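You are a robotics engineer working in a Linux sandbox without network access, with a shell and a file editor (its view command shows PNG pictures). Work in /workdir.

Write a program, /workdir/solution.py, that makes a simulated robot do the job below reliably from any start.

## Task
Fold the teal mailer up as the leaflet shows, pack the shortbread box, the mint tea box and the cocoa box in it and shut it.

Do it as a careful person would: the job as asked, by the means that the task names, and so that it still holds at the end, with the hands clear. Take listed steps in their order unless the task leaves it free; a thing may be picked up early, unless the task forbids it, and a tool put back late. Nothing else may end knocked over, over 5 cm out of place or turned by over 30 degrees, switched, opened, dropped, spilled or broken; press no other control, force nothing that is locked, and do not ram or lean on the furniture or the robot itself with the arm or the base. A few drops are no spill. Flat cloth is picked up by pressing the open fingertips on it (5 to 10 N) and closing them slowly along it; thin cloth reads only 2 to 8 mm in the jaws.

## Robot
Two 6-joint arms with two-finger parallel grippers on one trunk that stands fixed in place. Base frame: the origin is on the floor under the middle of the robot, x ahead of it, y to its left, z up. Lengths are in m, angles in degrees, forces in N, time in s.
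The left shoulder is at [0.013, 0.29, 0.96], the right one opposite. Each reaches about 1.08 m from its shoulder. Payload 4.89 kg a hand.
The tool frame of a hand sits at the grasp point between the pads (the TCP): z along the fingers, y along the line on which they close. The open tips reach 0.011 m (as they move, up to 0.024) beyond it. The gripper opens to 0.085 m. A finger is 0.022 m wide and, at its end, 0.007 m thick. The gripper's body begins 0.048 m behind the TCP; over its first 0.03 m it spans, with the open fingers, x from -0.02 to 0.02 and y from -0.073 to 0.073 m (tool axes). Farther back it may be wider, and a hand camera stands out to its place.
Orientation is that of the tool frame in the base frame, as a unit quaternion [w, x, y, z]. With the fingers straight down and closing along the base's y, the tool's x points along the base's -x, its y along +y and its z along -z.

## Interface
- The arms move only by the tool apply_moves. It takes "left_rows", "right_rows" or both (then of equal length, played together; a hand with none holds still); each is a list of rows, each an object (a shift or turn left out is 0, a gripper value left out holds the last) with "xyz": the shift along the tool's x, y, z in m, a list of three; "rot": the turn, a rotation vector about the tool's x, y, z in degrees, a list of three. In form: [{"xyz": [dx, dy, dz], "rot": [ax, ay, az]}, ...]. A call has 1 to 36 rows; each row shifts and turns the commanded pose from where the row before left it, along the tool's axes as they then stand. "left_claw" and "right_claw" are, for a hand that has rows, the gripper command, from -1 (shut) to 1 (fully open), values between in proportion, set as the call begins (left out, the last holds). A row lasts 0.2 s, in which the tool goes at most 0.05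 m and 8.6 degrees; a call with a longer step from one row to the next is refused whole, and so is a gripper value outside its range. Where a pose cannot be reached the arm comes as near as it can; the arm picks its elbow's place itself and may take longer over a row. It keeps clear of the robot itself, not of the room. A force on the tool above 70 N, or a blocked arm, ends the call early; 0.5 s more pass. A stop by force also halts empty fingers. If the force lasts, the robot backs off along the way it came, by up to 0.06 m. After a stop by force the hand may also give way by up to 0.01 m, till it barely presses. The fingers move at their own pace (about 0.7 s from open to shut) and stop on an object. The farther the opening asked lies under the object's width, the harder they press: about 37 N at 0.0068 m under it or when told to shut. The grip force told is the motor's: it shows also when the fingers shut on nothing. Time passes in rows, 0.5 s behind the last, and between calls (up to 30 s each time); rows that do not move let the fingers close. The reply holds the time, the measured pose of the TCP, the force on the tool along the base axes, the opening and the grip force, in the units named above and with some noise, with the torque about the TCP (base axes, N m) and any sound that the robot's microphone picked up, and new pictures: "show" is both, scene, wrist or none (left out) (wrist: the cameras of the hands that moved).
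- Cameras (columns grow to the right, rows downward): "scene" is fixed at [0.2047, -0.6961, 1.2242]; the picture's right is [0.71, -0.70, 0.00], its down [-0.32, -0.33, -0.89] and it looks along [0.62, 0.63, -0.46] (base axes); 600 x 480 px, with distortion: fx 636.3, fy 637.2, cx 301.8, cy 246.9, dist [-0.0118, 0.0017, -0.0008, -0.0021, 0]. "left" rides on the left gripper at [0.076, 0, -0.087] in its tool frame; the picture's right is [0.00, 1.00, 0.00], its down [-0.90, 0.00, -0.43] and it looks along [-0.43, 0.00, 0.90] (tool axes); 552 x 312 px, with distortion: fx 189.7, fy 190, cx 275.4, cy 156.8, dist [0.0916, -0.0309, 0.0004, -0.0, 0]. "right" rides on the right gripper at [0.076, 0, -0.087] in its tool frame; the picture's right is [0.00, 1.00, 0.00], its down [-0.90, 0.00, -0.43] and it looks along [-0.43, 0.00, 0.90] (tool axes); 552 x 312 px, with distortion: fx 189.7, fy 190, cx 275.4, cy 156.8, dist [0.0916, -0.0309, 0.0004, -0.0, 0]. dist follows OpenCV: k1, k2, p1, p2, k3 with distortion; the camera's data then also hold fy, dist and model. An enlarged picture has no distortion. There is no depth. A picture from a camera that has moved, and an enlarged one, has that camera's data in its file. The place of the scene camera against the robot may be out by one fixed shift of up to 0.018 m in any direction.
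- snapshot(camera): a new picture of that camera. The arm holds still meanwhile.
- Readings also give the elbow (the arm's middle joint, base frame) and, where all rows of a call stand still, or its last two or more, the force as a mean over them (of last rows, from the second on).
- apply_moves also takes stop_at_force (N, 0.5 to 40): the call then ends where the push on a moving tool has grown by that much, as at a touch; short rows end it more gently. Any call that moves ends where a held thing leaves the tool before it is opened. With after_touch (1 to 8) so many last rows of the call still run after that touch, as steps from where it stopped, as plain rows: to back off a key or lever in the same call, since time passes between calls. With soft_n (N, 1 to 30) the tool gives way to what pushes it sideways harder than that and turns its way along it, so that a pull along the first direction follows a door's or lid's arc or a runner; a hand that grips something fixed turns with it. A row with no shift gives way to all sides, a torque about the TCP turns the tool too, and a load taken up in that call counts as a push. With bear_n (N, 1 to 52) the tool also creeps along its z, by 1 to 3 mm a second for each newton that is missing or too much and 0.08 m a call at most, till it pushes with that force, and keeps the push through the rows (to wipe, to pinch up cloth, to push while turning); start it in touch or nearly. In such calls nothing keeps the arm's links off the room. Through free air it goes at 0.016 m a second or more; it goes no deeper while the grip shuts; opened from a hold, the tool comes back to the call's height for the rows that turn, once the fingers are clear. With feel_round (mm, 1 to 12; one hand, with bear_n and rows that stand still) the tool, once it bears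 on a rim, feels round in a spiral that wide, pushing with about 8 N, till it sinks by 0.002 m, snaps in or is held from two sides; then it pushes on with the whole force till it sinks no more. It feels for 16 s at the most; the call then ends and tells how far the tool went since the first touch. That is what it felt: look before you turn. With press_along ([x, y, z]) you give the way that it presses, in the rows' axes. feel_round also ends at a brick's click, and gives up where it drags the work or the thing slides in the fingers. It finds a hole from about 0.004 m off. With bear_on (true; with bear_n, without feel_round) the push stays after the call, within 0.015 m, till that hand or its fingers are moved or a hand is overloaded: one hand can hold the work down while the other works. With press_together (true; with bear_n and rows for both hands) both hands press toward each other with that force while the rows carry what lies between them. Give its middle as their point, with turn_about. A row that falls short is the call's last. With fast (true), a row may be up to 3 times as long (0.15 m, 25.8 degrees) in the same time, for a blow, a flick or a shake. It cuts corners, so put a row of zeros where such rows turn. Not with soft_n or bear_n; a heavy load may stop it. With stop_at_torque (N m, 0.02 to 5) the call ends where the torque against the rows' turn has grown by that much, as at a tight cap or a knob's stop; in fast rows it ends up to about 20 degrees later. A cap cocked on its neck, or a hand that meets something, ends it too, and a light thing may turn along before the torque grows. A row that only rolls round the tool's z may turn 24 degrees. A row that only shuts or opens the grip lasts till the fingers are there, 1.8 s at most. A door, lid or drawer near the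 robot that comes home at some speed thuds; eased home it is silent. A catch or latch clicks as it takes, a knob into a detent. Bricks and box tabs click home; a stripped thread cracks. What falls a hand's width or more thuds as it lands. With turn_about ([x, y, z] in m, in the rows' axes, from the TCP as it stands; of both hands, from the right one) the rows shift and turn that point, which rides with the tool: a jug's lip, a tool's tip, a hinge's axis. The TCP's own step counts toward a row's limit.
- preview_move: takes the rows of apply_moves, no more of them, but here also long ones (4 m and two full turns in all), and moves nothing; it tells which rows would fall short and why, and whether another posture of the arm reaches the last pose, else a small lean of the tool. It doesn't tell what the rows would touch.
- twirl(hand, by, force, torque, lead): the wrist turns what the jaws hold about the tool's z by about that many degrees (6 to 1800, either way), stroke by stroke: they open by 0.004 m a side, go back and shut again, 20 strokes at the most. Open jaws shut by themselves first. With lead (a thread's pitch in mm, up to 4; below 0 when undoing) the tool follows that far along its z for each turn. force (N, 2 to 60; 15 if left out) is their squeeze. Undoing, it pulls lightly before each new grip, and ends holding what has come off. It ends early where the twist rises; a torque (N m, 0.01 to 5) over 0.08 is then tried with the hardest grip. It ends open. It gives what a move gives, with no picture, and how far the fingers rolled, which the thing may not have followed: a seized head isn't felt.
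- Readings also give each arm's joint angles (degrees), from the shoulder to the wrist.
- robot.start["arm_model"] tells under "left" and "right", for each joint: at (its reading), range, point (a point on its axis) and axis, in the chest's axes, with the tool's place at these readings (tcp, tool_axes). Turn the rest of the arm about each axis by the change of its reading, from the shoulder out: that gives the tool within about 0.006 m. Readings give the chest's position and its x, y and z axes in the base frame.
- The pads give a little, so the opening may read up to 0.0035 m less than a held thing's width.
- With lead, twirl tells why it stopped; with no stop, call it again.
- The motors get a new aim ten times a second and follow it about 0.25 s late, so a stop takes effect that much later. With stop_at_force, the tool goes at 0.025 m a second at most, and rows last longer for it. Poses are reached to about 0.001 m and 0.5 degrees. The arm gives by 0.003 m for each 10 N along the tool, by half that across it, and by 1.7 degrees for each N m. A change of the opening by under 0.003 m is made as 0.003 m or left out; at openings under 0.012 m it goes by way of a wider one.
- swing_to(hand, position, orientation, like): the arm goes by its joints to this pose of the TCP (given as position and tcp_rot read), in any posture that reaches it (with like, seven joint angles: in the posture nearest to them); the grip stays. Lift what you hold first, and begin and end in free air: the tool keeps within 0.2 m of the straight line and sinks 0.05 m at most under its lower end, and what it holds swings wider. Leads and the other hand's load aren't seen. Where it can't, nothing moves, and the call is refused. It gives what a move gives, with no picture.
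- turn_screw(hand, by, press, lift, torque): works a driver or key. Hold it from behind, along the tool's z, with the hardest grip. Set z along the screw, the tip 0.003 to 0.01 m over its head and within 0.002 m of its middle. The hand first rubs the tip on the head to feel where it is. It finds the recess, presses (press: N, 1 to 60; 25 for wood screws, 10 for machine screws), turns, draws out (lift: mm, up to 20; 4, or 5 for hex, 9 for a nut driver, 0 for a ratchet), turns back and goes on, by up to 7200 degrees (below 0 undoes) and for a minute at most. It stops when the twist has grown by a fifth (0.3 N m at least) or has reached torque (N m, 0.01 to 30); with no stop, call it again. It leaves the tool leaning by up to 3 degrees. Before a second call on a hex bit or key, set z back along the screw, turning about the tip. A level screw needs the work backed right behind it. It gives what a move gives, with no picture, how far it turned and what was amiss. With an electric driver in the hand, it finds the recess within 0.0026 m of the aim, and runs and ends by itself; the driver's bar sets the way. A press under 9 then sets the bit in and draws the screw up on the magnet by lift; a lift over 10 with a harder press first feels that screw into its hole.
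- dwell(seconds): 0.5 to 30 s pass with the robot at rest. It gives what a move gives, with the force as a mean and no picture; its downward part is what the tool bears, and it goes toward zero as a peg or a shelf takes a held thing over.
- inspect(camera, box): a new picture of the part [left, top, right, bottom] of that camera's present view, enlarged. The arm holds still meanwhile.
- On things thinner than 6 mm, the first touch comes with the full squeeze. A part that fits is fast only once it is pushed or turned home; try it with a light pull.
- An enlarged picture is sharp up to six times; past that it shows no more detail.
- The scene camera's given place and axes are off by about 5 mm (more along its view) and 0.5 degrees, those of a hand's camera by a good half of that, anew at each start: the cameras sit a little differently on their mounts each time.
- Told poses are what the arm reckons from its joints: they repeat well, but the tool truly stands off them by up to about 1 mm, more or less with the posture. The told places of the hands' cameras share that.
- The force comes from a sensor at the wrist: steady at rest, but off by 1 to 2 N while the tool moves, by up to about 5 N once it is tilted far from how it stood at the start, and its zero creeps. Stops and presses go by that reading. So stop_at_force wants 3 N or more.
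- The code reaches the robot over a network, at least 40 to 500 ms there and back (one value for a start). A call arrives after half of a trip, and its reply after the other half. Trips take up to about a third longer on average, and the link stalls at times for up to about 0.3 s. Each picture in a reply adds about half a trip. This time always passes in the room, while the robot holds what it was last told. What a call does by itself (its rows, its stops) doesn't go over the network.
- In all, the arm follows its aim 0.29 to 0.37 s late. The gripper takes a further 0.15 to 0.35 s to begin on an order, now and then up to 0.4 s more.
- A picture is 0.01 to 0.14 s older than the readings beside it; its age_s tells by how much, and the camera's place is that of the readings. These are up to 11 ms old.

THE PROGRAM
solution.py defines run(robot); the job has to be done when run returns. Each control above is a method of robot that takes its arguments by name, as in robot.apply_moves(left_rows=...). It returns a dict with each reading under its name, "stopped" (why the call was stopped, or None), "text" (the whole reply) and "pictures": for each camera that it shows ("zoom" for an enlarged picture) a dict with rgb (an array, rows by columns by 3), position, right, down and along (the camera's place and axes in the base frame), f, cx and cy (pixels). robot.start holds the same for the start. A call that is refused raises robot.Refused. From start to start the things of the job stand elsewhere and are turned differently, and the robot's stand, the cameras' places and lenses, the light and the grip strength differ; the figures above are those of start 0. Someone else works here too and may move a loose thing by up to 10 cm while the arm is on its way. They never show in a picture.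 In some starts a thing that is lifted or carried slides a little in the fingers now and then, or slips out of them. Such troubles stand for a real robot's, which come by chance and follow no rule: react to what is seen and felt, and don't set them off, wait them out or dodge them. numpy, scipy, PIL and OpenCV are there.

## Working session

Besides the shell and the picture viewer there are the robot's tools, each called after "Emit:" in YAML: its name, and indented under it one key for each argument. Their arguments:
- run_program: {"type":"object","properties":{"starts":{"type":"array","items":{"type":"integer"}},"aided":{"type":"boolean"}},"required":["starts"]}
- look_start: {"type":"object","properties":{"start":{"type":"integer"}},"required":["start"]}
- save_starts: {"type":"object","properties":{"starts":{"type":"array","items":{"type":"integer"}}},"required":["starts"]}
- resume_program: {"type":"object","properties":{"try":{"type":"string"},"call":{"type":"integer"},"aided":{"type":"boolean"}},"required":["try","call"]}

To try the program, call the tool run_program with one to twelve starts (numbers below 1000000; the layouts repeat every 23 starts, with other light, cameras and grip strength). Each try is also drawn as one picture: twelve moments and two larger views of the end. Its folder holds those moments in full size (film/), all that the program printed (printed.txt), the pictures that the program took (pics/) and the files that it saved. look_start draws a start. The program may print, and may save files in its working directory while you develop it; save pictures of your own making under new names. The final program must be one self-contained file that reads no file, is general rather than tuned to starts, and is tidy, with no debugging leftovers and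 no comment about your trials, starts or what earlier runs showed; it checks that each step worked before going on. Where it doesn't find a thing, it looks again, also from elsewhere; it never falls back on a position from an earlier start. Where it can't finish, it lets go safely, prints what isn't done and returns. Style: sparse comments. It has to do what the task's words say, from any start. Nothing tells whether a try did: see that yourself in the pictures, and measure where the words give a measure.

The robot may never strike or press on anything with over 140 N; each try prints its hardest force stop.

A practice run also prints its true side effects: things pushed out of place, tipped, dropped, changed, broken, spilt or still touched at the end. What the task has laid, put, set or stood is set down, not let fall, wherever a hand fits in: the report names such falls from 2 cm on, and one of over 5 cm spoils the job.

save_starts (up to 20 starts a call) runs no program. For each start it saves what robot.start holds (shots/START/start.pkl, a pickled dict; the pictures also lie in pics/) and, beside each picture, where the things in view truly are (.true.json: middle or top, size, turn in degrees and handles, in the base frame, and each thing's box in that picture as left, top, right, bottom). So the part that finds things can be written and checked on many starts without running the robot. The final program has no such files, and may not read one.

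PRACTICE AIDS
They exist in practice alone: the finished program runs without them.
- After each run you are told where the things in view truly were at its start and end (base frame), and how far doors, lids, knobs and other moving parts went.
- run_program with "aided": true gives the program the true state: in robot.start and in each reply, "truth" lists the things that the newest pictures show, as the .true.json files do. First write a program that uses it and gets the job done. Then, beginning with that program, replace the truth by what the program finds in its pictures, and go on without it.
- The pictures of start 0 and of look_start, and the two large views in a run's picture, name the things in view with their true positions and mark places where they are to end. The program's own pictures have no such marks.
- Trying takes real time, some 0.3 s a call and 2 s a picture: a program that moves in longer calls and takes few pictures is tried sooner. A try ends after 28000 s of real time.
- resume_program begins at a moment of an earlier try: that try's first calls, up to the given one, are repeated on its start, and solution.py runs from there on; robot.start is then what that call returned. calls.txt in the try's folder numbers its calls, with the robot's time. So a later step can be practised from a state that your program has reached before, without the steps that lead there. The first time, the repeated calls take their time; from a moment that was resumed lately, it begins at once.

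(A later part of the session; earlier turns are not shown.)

```bash
cd /workdir; ls; cat mk.sh last.sh; cat dev/core.py
```

```text
dev
last.sh
mk.sh
old
pics
runs
shots
solution.py
start0
sur
tools
v
#!/bin/bash
cd /workdir; for f in "$@"; do cat dev/$f.py; done > solution.py; python3 -c "import ast;ast.parse(open('solution.py').read())"
#!/bin/bash
cd /workdir; d=$(ls -d runs/* | sort -V | tail -1); echo $d; date; grep -v '^  *[\^~]\|frozen\|robot_link\|runpy' $d/printed.txt | tail -${1:-8} | cut -c1-300; cat $(find $d -name log.txt) | cut -c1-420
"""Folds the teal mailer at the table's edge, packs the three boxes and shuts it.

Lengths are in mm, angles in degrees. The mailer's frame has X to the right, Y toward the lid and Z up.
A side is +1 (right) or -1 (left); moves are written for the right side and mirrored.
"""
import cv2
import numpy as np
from scipy.optimize import least_squares, minimize
from scipy.spatial.transform import Rotation

RIGHT, LEFT = 1, -1
NAME = {RIGHT: 'right', LEFT: 'left'}
X, Y, Z = np.eye(3)
SHUT, OPEN = 0.0, 85.0


class Failed(Exception):
    pass


# ---------------------------------------------------------------- geometry

def sin(a):
    return np.sin(np.radians(a))


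def cos(a):
    return np.cos(np.radians(a))


def wrap(a, period=360):
    return (a + period / 2) % period - period / 2


def turn(axis, angle):
    return Rotation.from_rotvec(np.asarray(axis, float) * np.radians(angle)).as_matrix()


def pose(p, R=np.eye(3)):
    T = np.eye(4)
    T[:3, :3], T[:3, 3] = R, p
    return T


def flat_pose(x, y, yaw, z=0.0):
    return pose((x, y, z), turn(Z, yaw))


def yaw_of(T):
    return np.degrees(np.arctan2(T[1, 0], T[0, 0]))


def apply(T, points):
    return np.asarray(points, float) @ T[:3, :3].T + T[:3, 3]


def shifted(T, dx=0.0, dy=0.0, dz=0.0):
    return pose(T[:3, 3] + (dx, dy, dz), T[:3, :3])


def withdrawn(T, by):
    return T @ pose((0, 0, -by))


def blend(A, B, t):
    spin = Rotation.from_matrix(A[:3, :3].T @ B[:3, :3]).as_rotvec()
    return pose(A[:3, 3] + (B[:3, 3] - A[:3, 3]) * t, A[:3, :3] @ Rotation.from_rotvec(spin * t).as_matrix())


def apart(A, B):
    return np.linalg.norm(A[:3, 3] - B[:3, 3]), np.degrees(Rotation.from_matrix(A[:3, :3].T @ B[:3, :3]).magnitude())


def tip_reach(width):
    return np.interp(width, [0, 22, 45, 66, 85], [24, 23.5, 21.5, 17, 11])


def hand(point, tilt=0.0, heading=90.0, camera=-90.0, width=SHUT, corner=(0, 0)):
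    """Tool pose with the fingertips (or a corner of them, in tool x and y) at point.

    The fingers point down with the camera toward the azimuth `camera`, then tilt to point toward `heading`.
    """
    R = turn((sin(heading), -cos(heading), 0), tilt) @ turn(Z, camera) @ np.diag([1.0, -1, -1])
    return pose(np.asarray(point, float) - R @ (*corner, tip_reach(width)), R)


def mirrored(T, side):
    return np.diag([side, 1.0, 1, 1]) @ T @ np.diag([1.0, side, 1, 1])


# ---------------------------------------------------------------- arms

JOINT_LOW = np.array([-170, -95, 12, -64, 8, -172])
JOINT_HIGH = np.array([170, 110, 160, 270, 170, 172])


def solve_arm(side, T):
    """Joint angles and the points from shoulder to wrist, or None where the pose is out of reach."""
    flip = np.diag([1.0, side, 1])
    R, shoulder = flip @ T[:3, :3] @ flip, np.array([60.0, -420, 960])
    wrist = flip @ T[:3, 3] - 242 * R[:, 2] - shoulder
    q1 = np.degrees(np.arctan2(wrist[1], wrist[0]) - np.arcsin(min(1, 134 / np.hypot(*wrist[:2]))))
    A = turn(Z, q1)
    along, wrist = A.T @ R[:, 2], A.T @ wrist
    q5 = np.degrees(np.arccos(np.clip(along[1], -1, 1)))
    pitch = np.degrees(np.arctan2(-along[0], -along[2]))
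    fore = wrist - 100 * np.array([cos(pitch), 0, -sin(pitch)])
    bend = (fore[0] ** 2 + fore[2] ** 2 - 425 ** 2 - 392 ** 2) / (2 * 425 * 392)
    if abs(bend) > 1:
        return None
    q3 = np.degrees(np.arccos(bend))
    q2 = np.degrees(np.arctan2(fore[0], fore[2]) - np.arctan2(392 * sin(q3), 425 + 392 * cos(q3)))
    across = (A @ turn(Y, pitch) @ turn(-X, q5)).T @ R[:, 0]
    q = np.array([q1, q2, q3, (q2 + q3 - pitch + 76) % 360 - 76, q5, np.degrees(np.arctan2(across[2], -across[0]))])
    if (q < JOINT_LOW).any() or (q > JOINT_HIGH).any():
        return None
    points = np.array([(425 * sin(q2), 7, 425 * cos(q2)), (fore[0], 7, fore[2]), fore, wrist])
    return q, (points @ A.T + shoulder) @ flip


class Arms:
    def __init__(self, robot):
        self.robot = robot
        self.reply = robot.start
        self.aim = {side: self.measured(side) for side in NAME}

    def read(self, side, what):
        return np.asarray(self.reply[f'{NAME[side]}_{what}'], float)

    def measured(self, side):
        return pose(self.read(side, 'position') * 1000, Rotation.from_quat(np.roll(self.read(side, 'tcp_rot'), -1)).as_matrix())

    def width(self, side):
        return float(self.read(side, 'grip_width')) * 1000

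    def force(self, side):
        return self.read(side, 'ft_force')

    def plan(self, paths, step, rest):
        track = {side: [self.aim[side]] for side in paths}
        for i in range(max(map(len, paths.values()))):
            legs = {side: (track[side][-1], path[min(i, len(path) - 1)]) for side, path in paths.items()}
            count = max(1, *(int(np.ceil(max(np.divide(apart(*leg), (step, 8.2))) - 1e-6)) for leg in legs.values()))
            for side, leg in legs.items():
                track[side] += [blend(*leg, (k + 1) / count) for k in range(count)]
        return {side: poses + poses[-1:] * rest for side, poses in track.items()}

    def move(self, paths, widths=None, step=45.0, rest=0, **options):
        """Plays the paths (lists of poses by side) together; returns True where a call was stopped."""
        track = self.plan(paths, step, rest)
        for side, poses in track.items():
            if any(solve_arm(side, T) is None for T in poses[1:]):
                raise Failed(f'the {NAME[side]} hand cannot reach {poses[-1][:3, 3].round()}')
        total = len(next(iter(track.values()))) - 1
        for first in range(0, total, 36):
            last, call = min(first + 36, total), dict(options)
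            for side, poses in track.items():
                steps = [np.linalg.inv(poses[i]) @ poses[i + 1] for i in range(first, last)]
                call[NAME[side] + '_rows'] = [{'xyz': (D[:3, 3] / 1000).tolist(),
                                               'rot': Rotation.from_matrix(D[:3, :3]).as_rotvec(degrees=True).tolist()} for D in steps]
                if widths and side in widths and first == 0:
                    call[NAME[side] + '_claw'] = float(np.clip(widths[side] / 42.5 - 1, -1, 1))
            self.reply = self.robot.apply_moves(**call)
            stopped = bool(self.reply['stopped']) or 'out of reach' in self.reply['text']
            for side in track:
                adrift = apart(track[side][last], self.measured(side))[0] > 2 and np.linalg.norm(self.force(side)) < 6
                self.aim[side] = self.measured(side) if stopped or adrift or 'bear_n' in options else track[side][last]
            if stopped:
                return True
        return False

    def go(self, paths, widths=None, **options):
        if self.move(paths, widths, **options) and 'held thing' in (self.reply['stopped'] or ''):
            self.move({side: path[-1:] for side, path in paths.items()}, **options)
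        elif self.reply['stopped'] or 'out of reach' in self.reply['text']:
            raise Failed(self.reply['stopped'] or next(line for line in self.reply['text'].splitlines() if 'out of reach' in line))

    def grip(self, side, width):
        self.move({side: [self.aim[side]]}, {side: width}, rest=2)

    def bear(self, side, force):
        """Presses straight down and keeps pressing while the other hand works."""
        down = self.aim[side][:3, :3].T @ -Z
        self.move({side: [self.aim[side]]}, rest=4, bear_n=force, bear_on=True, press_along=down.tolist())

    def dwell(self, seconds):
        self.reply = self.robot.dwell(seconds=seconds)
```

```bash
cd /workdir; cat dev/fold.py; cat dev/shut.py; cat dev/dbg.py; cat dev/t1.py; cat dev/t2.py
```

```text
# ---------------------------------------------------------------- folding

CARD = 3.0
WALL_Y, SIDE_X, TOP_X, EAR_X, WING_X = 58.9, 93.2, 152.2, 89.8, 82.0
LID_Z, LID_LENGTH = 60.5, 114.3
FRONT = -1
TABLE_EDGE_Y = -38.0
STANDBY = hand((230, -90, 170))


def arc(start, end, step=12):
    return np.linspace(start, end, int(np.ceil(abs(end - start) / step)) + 1)


class Folder:
    def __init__(self, arms, frame):
        self.arms, self.frame = arms, frame

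    def placed(self, side, path):
        return [self.frame @ mirrored(T, side) for T in path]

    def go(self, side, path, width=None, **options):
        self.arms.go({side: self.placed(side, path)}, None if width is None else {side: width}, **options)

    def both(self, right, left, widths=None, **options):
        self.arms.go({RIGHT: self.placed(RIGHT, right), LEFT: self.placed(LEFT, left)}, widths, **options)

    def hold(self, side, T, width, force=30, via=()):
        self.go(side, [*via, shifted(T, dz=70), shifted(T, dz=6)], width)
        self.go(side, [shifted(T, dz=-2)], step=4)
        self.arms.bear(side, force)

    def back_wall(self, over=142):
        """Pressing the overhanging front down tips the lid up, so that a finger fits under it and swings the wall over."""
        def holder(y, z, tilt=60):
            return hand((0, y, z), tilt, 90, width=OPEN, corner=(11, 0))

        def lifter(angle, x=62.0, radius=190.0):
            heading, tilt = np.interp(angle, [20, 80], [178, 225]), np.interp(angle, [15, 110], [60, 45])
            return hand((x, WALL_Y + radius * cos(angle), 1.5 + radius * sin(angle)), tilt, heading, camera=heading + np.interp(angle, [40, 80], [90, 0]))

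        self.both([shifted(lifter(4, 130), dz=70), lifter(4, 130)], [holder(-85, 70, 35), holder(-85, 8, 35)], {RIGHT: SHUT, LEFT: OPEN})
        self.go(LEFT, [holder(-85, -11, 35)], step=5)
        self.note('seesaw')
        self.go(RIGHT, [lifter(4)], step=20)
        self.go(LEFT, [holder(-85, 14, 35), holder(-45, 22, 45), holder(-18, 22), holder(-18, 1)], step=10)
        self.arms.bear(LEFT, 35)
        self.note('held')
        self.go(RIGHT, [lifter(a) for a in arc(4, 30)], step=15)
        self.note('back 30')
        self.go(RIGHT, [lifter(a) for a in arc(30, 92)], step=15)
        self.note('back up')
        self.go(RIGHT, [lifter(90, 10, 48)] + [lifter(a, 10, 48) for a in arc(90, over - 7)], step=10)
        self.arms.dwell(7)
        self.note('back over')
        away = shifted(lifter(90, 10, 48), dy=45, dz=10)
        self.go(RIGHT, [lifter(a, 10, 48) for a in arc(over - 7, 90)] + [away], step=15)
        self.both([shifted(away, dx=210, dy=15, dz=30), shifted(lifter(20, 240, 105), dy=-120, dz=120), STANDBY], [holder(-30, 40), holder(-40, 80, 30)])
        self.note('back')

    def lean_lid(self, side, by=38):
        def pusher(angle):
            return hand((50, WALL_Y - 2 + 95 * sin(angle), 60.5 + 95 * cos(angle)), 38, 90, corner=(-11, 0))

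        self.go(side, [shifted(pusher(-25), dy=-40, dz=30), pusher(-25)], SHUT)
        self.go(side, [pusher(a) for a in arc(-25, by)], step=12)
        self.arms.dwell(2)
        self.note('lid back')
        self.go(side, [pusher(-10), shifted(pusher(-25), dx=100, dy=-60, dz=10)])
        self.note('lid')

    def front_wall(self, over=142):
        def pusher(angle):
            return hand((60, -WALL_Y - 45 * cos(angle), 1.5 + 45 * sin(angle)), 38, 98, corner=(-11, 0))

        self.hold(LEFT, hand((30, 12, CARD), width=45), 45)
        start = pusher(-28)
        self.go(RIGHT, [shifted(start, dy=-35, dz=110), shifted(start, dy=-35), start])
        self.go(RIGHT, [pusher(a) for a in arc(-28, over - 4)], step=8)
        self.arms.dwell(7)
        self.note('front over')
        self.go(RIGHT, [pusher(a) for a in arc(over - 4, 66)] + [shifted(pusher(66), dy=-30, dz=70), STANDBY], step=20)
        self.note('front')

    def ear(self, side, end):
        """Swings the front (end -1) or back (end +1) ear in, pushing low so that its wall stays up."""
        def pusher(angle):
            along, behind = np.array([cos(angle), -end * sin(angle)]), np.array([sin(angle), end * cos(angle)])
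            point = (EAR_X, end * (WALL_Y + 2)) + 34 * along + 11 * behind
            heading = 180 + end * np.interp(angle, [60, 150], [0, -15])
            return hand((*point, 16), 50, heading, camera=heading + 90)

        start = shifted(pusher(0), dy=end * 14)
        self.go(side, [shifted(start, dx=70, dz=90), shifted(start, dx=70, dz=15), start], SHUT)
        self.go(side, [pusher(a) for a in arc(0, 150)], step=8)
        self.arms.dwell(1.5)
        self.note('ear over')
        self.go(side, [pusher(a) for a in arc(150, 80)] + [shifted(pusher(80), dx=70, dz=80)], step=20)
        self.note('ear')

    def lift(self, side, hinge, radius, top):
        """Lifts a side flap about the crease at X = hinge, where it overhangs the table."""
        def lifter(angle):
            return hand((hinge + radius * cos(angle) + 8 * sin(angle), -48, 1.5 + radius * sin(angle) - 8 * cos(angle)), 40, 110, corner=(-11, 0))

        start = shifted(lifter(0), dz=-14)
        self.go(side, [shifted(start, dy=-30, dz=110), shifted(start, dy=-30), start], SHUT)
        self.go(side, [lifter(a) for a in arc(0, top)], step=5)
        self.arms.dwell(2)
        self.note('lift over')
        self.go(side, [lifter(a) for a in arc(top, 15)] + [shifted(lifter(15), dy=-28), shifted(lifter(15), dx=20, dy=-28, dz=100)], step=20)
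        self.note('lift')

    def crease_top(self, side):
        self.hold(-side, hand((-125, 0, CARD), 12, 180, camera=0, width=20, corner=(11, 0)), 20, 35)
        self.lift(side, TOP_X, 28, 85)
        self.arms.go({-side: [shifted(self.arms.aim[-side], dz=90)]})

    def roll_side(self, side):
        """The outer finger stands the wall up, the inner one curls the flap over it, and the jaws press the tabs home."""
        def jaws(x, z, tilt, width=50.0):
            return hand((x, 0, z), tilt, 180, width=width, corner=(0, -width / 2))

        start = jaws(205, 14, 50)
        self.go(side, [shifted(start, dx=20, dz=110), start], 50)
        self.note('under')
        self.go(side, [jaws(165, 22, 50), jaws(130, 38, 50), jaws(95, 48, 50)], step=8)
        self.note('up')
        self.go(side, [jaws(95, 48, tilt) for tilt in arc(50, 0)], step=5)
        self.note('topped')
        for width, z in ((46, 33), (35, 28), (35, 11), (24, 11)):
            self.go(side, [jaws(95, z, 0, width)], width, step=3)
        self.note('low')
        self.go(side, [jaws(95, 11, 0, 11)], SHUT, step=3, rest=4)
        self.note('squeezed')
        self.go(side, [jaws(95, 12, 8, 12), jaws(95, -1, 8, 12)], step=2)
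        self.note('down')
        self.go(side, [jaws(95, 2, 0, 11)], step=2)
        self.arms.bear(side, 20)
        self.note('held')

    def seat(self, side):
        self.hold(side, hand((89.7, -20, 62)), SHUT, 35)
        self.note('seated')

    def hold_ears(self, side):
        """Pinching both ear tips and drawing them down pulls the front and back walls upright."""
        T = hand((92, -4, 24), 28, 90, corner=(11, 0))
        self.go(side, [shifted(T, dy=-20, dz=90), shifted(T, dz=45), T], 45)
        self.arms.grip(side, SHUT)
        self.note('pinched')
        self.go(side, [shifted(T, dz=-20)], step=3)
        self.arms.bear(side, 25)
        self.note('ears held')

    def hold_floor(self, side):
        self.hold(side, hand((25, 0, CARD), 25, 180, camera=0, width=20, corner=(11, 0)), 20)

    def let_go(self, side):
        self.arms.grip(side, 30)
        self.arms.go({side: [shifted(self.arms.aim[side], dz=90), *self.placed(side, [STANDBY])]})


    # ------------------------------------------------------------ lid

    def wing(self, side, lean, gap=10.0):
        """The front finger swings the wing round from behind; the jaws then press it against the lid."""
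        lid = pose((0, WALL_Y, LID_Z), turn(-X, lean))

        def jaws(x, y, width=48.0):
            return lid @ hand((x, y, 50), 68, 180, camera=180, width=width, corner=(0, FRONT * width / 2))

        def pusher(angle):
            return jaws(WING_X + 40 * cos(angle) + 3 * sin(angle), 9 * cos(angle) - 40 * sin(angle))

        start = shifted(pusher(0), dy=20, dz=-6)
        self.go(side, [shifted(start, dx=60, dy=-60, dz=80), shifted(start, dx=50, dz=10), start], 48)
        self.go(side, [pusher(a) for a in arc(0, 90)], step=8)
        self.note('wing 90')
        self.go(side, [jaws(66, -37), jaws(50, -30)], step=8)
        self.note('wing in')
        self.go(side, [jaws(48, 1.5 - gap, gap)], gap, step=4)
        self.arms.dwell(5)
        self.note('wing over')
        self.go(side, [jaws(50, -30)], 48, step=5)
        self.go(side, [jaws(75, -37), jaws(130, -37), shifted(jaws(150, -37), dy=-60, dz=60), STANDBY], step=20)
        self.note('wing')

    def tuck_flap(self, side, lean, by=100):
        def pinch(angle, away=0.0, width=3.0):
            hinge = pose((25, WALL_Y, LID_Z), turn(-X, lean)) @ pose((0, 0, LID_LENGTH), turn(X, angle))
            return hinge @ hand((0, 0, 10 + away), camera=0, width=width)

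        self.go(side, [pinch(0, 75, 50), pinch(0, 0, 50)], 50, step=25)
        self.go(side, [pinch(0)], SHUT, rest=4)
        self.note('flap pinched')
        self.go(side, [pinch(a) for a in arc(0, by)], step=5)
        self.arms.dwell(1)
        self.note('flap over')
        self.go(side, [pinch(a) for a in arc(by, 55)], step=5)
        self.arms.grip(side, 40)
        self.go(side, [pinch(55, 70), STANDBY])
        self.note('flap')

    def hold_rim(self, side, force=25):
        self.hold(side, hand((95.5, -15, 62), 20, 180, camera=0, width=20), 20, force)

    def shut(self, side, lean):
        """Swings the lid down until the wings are in, then wedges lid and flap between the fingertips to steer the flap in."""
        def on_lid(opening, along=100.0):
            return np.array([10, WALL_Y - along * cos(opening) + 1.5 * sin(opening), LID_Z + along * sin(opening) + 1.5 * cos(opening)])

        def pusher(opening):
            return hand(on_lid(opening, 98), camera=0, width=48, corner=(0, -FRONT * 31))

        def wedge(opening, flap, width=48.0):
            half = (180 - flap) / 2
            tilt = 90 - opening - half
            depth = (width / 2 - 1.5 / cos(half)) / np.tan(np.radians(half))
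            corner = np.array([10, WALL_Y - LID_LENGTH * cos(opening), LID_Z + LID_LENGTH * sin(opening)])
            return hand(corner + depth * np.array([0, sin(tilt), -cos(tilt)]), tilt, 90, camera=0, width=width)

        start = shifted(pusher(90 + lean), dy=18)
        self.go(side, [shifted(start, dx=100, dy=-100, dz=90), shifted(start, dz=90), start], 48)
        self.go(side, [pusher(a) for a in arc(90 + lean, 60)], step=10)
        self.note('lid 60')
        self.go(side, [pusher(a) for a in arc(60, 28)], step=10)
        self.note('lid 28')
        self.go(side, [pusher(a) for a in arc(28, 56)] + [shifted(pusher(56), dy=10, dz=25), withdrawn(wedge(52, 56), 25)], step=15)
        self.note('lid off')
        self.go(side, [wedge(52, 56), wedge(45, 70), wedge(40, 85), wedge(36, 100), wedge(32, 107)], step=6)
        self.note('wedged')
        self.go(side, [wedge(26, 107), wedge(20, 104)], step=4)
        self.note('entered')
        back = hand(on_lid(20, 76), 10, 90, camera=0, width=48, corner=(0, FRONT * 24))
        flat = hand(on_lid(0, 76), -10, 90, camera=0, width=48, corner=(0, FRONT * 24))
        self.go(side, [back, blend(back, flat, 0.5), flat], step=5)
        self.note('down')
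        self.go(side, [shifted(flat, dz=40)])
        self.note('released')
        self.hold(side, hand((10, -35, LID_Z + 1.5), width=45), 45, 15)
        self.note('pressed')


import pickle
_log = open('log.txt', 'w')
TR = {}
def log(*a):
    _log.write(' '.join(str(x) for x in a) + '\n'); _log.flush()
def truth(reply):
    for t in reply.get('truth') or []: TR[t['name'].replace('teal mailer ', '')] = t
def true_frame():
    m = TR['teal mailer']; return flat_pose(m['centre'][0] * 1000, m['centre'][1] * 1000, m['yaw'], 740)
SHORT = lambda n: ''.join(w[0] for w in n.split())
LOOK = True
def note(self, tag):
    a = self.arms; sur = 'OPT' in globals()
    extra = [l for l in a.reply['text'].split('\n') if l and not l.startswith(('time_s', 'left_', 'right_', 'chest', 'left joints', 'right joints'))]
    if sur: truth(a.reply)
    elif LOOK:
        for t in TR.values(): t['old'] = 1
        truth(a.robot.snapshot(camera='scene'))
    D = np.linalg.inv(self.frame) @ true_frame() if 'teal mailer' in TR else np.eye(4)
    R = self.frame[:3, :3].T
    log(f"{a.reply['time_s']:6.1f} {tag:11s}", 'off', D[:2, 3].round(), round(yaw_of(D), 1), 'tilt', TR.get('teal mailer', {}).get('tilt'), '|', *[f"{SHORT(k)}{'?' if 'old' in t else '='}{t['now']:.0f}" for k, t in sorted(TR.items()) if abs(t.get('now', 0)) > 1.5],
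        '| L', (R @ a.force(LEFT)).round(), round(a.width(LEFT)), 'R', (R @ a.force(RIGHT)).round(), round(a.width(RIGHT)), *extra, a.robot.touched() if sur else '')
Folder.note = note

def aided_drag(a, goal, side=RIGHT):
    G = hand((0, 30, CARD), width=OPEN)
    for it in range(6):
        M = true_frame(); d = apart(M, goal); log('drag', M[:2, 3], yaw_of(M))
        if d[0] < 2.5 and d[1] < 1.5: break
        aim = blend(M, goal, 1.2)
        a.go({side: [shifted(M @ G, dz=30), shifted(M @ G, dz=2)]}, {side: OPEN})
        a.go({side: [shifted(M @ G, dz=-3)]}, step=2)
        a.go({side: [shifted(aim @ G, dz=-3)]}, step=20)
        a.go({side: [shifted(aim @ G, dz=30)]}, show='wrist'); truth(a.reply)

def relocate(self):
    a = self.arms
    truth(a.reply if 'OPT' in globals() else a.robot.snapshot(camera='scene'))
    self.frame = true_frame()
Folder.relocate = relocate

def run(robot):
    a = Arms(robot); f = Folder(a, None); f.relocate()
    f.both([STANDBY], [STANDBY])
    f.back_wall(); f.relocate(); f.front_wall(); f.let_go(LEFT)
    for side in (RIGHT, LEFT):
        f.relocate(); f.hold_floor(-side); f.ear(side, -1); f.ear(side, 1); f.go(side, [STANDBY]); f.let_go(-side)
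    for side in (LEFT, RIGHT):
        f.relocate(); f.crease_top(side); f.both([STANDBY], [STANDBY])
    f.relocate(); f.hold_ears(RIGHT); f.lean_lid(LEFT); f.lift(LEFT, SIDE_X, 45, 70); f.roll_side(LEFT); f.let_go(RIGHT)
    f.lift(RIGHT, SIDE_X, 45, 70); f.roll_side(RIGHT); f.let_go(LEFT); f.seat(LEFT); f.let_go(RIGHT); f.seat(RIGHT); f.let_go(LEFT); f.let_go(RIGHT)
    f.note('end')
def run(robot):
    a = Arms(robot); f = Folder(a, None); f.relocate()
    f.both([STANDBY], [STANDBY])
    for side in (RIGHT, LEFT):
        f.seat(-side); f.wing(side, 19); f.let_go(-side)
    f.hold_rim(LEFT); f.tuck_flap(RIGHT, 19); f.shut(RIGHT, 19); f.let_go(RIGHT); f.let_go(LEFT)
    f.note('end')
```

```bash
cd /workdir; cat sur/run.py; wc sur/*.py; cat sur/view.py; cat sur/kin.py
```

```text
import sys,pickle,traceback,os,time
sys.path.insert(0,'/workdir/sur');import sim
os.chdir('/workdir/sur');o=dict(a.split('=') for a in sys.argv[1:] if '=' in a)
src=''.join(open(f'/workdir/dev/{a}.py').read() for a in sys.argv[1:] if '=' not in a);open('all.py','w').write(src)
e=float(o.get('edge',.58));ST={'front wall':(89,135,73),'back wall':(89,135,73),'ear':(89.5,146,76),'outer wall':(90,90,48),'wall top':(90,98,50),'inner wall':(90,110,60),'lid':(-19,39,-14)}
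if 'wing' in o: ST.update({'wing':(float(o['wing']),160,float(o['wing'])-7),'flap':(float(o.get('flap',56)),100,float(o.get('flap',56))-7)})
r=sim.Robot(e,(e+(.075 if 'folded' in o else .038),float(o.get('y',0)),-90),keep=float(o.get('keep',.54)),boxes=eval(o.get('boxes','{}')),state=ST if 'folded' in o else None);g={'OPT':o};exec(compile(src,'all.py','exec'),g);t=time.time()
try: g['run'](r)
except Exception: print([(x.name,x.lineno) for x in traceback.extract_tb(sys.exc_info()[2])][2:],repr(sys.exc_info()[1]),r.touched(),r.d.time)
pickle.dump((r.meshes(),r.hist),open('hist.pkl','wb'));L=open('log.txt').read().replace('right','R').replace('left','L');i=L.find(o.get('from',''));print(L[max(0,L.rfind('\n',0,i)):] if 'from' in o else L,'real',round(time.time()-t))
  403  2095 17937 sur/all.py
   39   160  2661 sur/kin.py
   10    63  1242 sur/run.py
  188   843 14805 sur/sim.py
   11    58   793 sur/view.py
  651  3219 37438 total
"""view.py az,el[;az,el] t1 t2 ... [span=] -> v/m.png"""
import sys,pickle,numpy as np,cv2
sys.path.insert(0,'/workdir/sur');import sim
M,H=pickle.load(open('/workdir/sur/hist.pkl','rb'));o=dict(a.split('=') for a in sys.argv[2:] if '=' in a)
ts=[float(a) for a in sys.argv[2:] if '=' not in a];views=[tuple(map(float,v.split(','))) for v in sys.argv[1].split('/')]
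b=[m[0] for m in M].index('base');px=int(o.get('px',330));I=[]
for v in views:
    for t in ts:
        fr=min(H,key=lambda f:abs(f['t']-t));I.append(sim.render(M,fr,fr['pos'][b]+(float(o.get('x',0.02)),float(o.get('y',0)),float(o.get('z',.07))),*v,float(o.get('span',.42)),px))
n=min(len(I),int(o.get('n',4)));I+=[I[0]*0]*(-len(I)%n)
cv2.imwrite('/workdir/v/m.png',np.vstack([np.hstack(I[i:i+n]) for i in range(0,len(I),n)]))
"""kinematic dry run: joint ranges, stand clearance and arm-arm distance per step, over table positions"""
import sys,os,numpy as np,collections
os.chdir('/workdir/sur');from scipy.spatial.transform import Rotation as Rot
o=dict(a.split('=') for a in sys.argv[1:] if '=' in a)
src=''.join(open(f'/workdir/dev/{a}.py').read() for a in sys.argv[1:] if '=' not in a)
S=collections.defaultdict(list)
def links(g,side,T):
    q,P=g['solve_arm'](side,T);ax=(P[2]-P[1])/127
    L=[(P[0],P[1],42),(P[1]-ax*50,P[2]+ax*55,45),(P[2]-(P[3]-P[2])*.5,P[3]+(P[3]-P[2])*.55,45),(P[3]-T[:3,2]*50,T[:3,3]-T[:3,2]*120,43)]
    pts=np.vstack([np.linspace(a,b,12) for a,b,r in L]);return q,P,pts,np.repeat([r for a,b,r in L],12)
for e in (530,625):
  for y in eval(o.get('ys','(-40,)')):
    g={'OPT':o};exec(src,g);g['JOINT_LOW'][:]=-999;g['JOINT_HIGH'][:]=999
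    class R:
        def __init__(s):
            s.T={1:g['hand']((550,-300,1000),camera=180),-1:g['hand']((550,250,1000),camera=180)};s.buf=[];s.start=s.reply()
        def reply(s):
            r={'stopped':None,'text':'','time_s':0,'truth':[{'name':'teal mailer','centre':[(e+38)/1e3,y/1e3,.741],'yaw':-90}]}
            for k,n in g['NAME'].items(): r.update({n+'_position':s.T[k][:3,3]/1e3,n+'_tcp_rot':np.roll(Rot.from_matrix(s.T[k][:3,:3]).as_quat(),1),n+'_ft_force':np.zeros(3),n+'_grip_width':0})
            return r
        def dwell(s,seconds): return s.reply()
        def apply_moves(s,**k):
            for i in range(len(k.get('left_rows') or k['right_rows'])):
                for h,n in g['NAME'].items():
                    if n+'_rows' in k: r=k[n+'_rows'][i];s.T[h]=s.T[h]@g['pose'](np.array(r['xyz'])*1e3,Rot.from_rotvec(r['rot'],degrees=True).as_matrix())
                A,B=links(g,1,s.T[1]),links(g,-1,s.T[-1])
                d=(np.linalg.norm(A[2][:,None]-B[2],axis=2)-A[3][:,None]-B[3]).min()
                st=min(max(p[0]-210,p[2]-850) for p in (A[1][2],B[1][2],A[1][3],B[1][3]))
                s.buf.append((*np.minimum(A[0],B[0])[2:],*np.maximum(A[0],B[0])[2:],d,st,min(np.where(X[2][:,0]+X[3]>e,X[2][:,2]-X[3],9999).min() for X in (A,B))-740))
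            return s.reply()
    r=R();n=[0]
    def note(self,tag): S[(n[0],tag)]+=r.buf;r.buf=[];n[0]+=1
    g['Folder'].note=note
    try: g['run'](r)
    except Exception as x: print(e,y,repr(x),n)
for k,v in S.items():
    if v:
        v=np.array(v);lo,hi=v.min(0),v.max(0);bad=(lo[:4]<(12,-60,10,-170)).any() or (hi[4:8]>(158,266,168,170)).any() or lo[8]<15 or lo[9]<0
        if bad or 'all' in o: print(k,'q3-6',[f'{a:.0f}..{b:.0f}' for a,b in zip(lo[:4],hi[4:8])],'arms %.0f stand %.0f table %.0f'%tuple(lo[8:]),'BAD'*int(bad))
```

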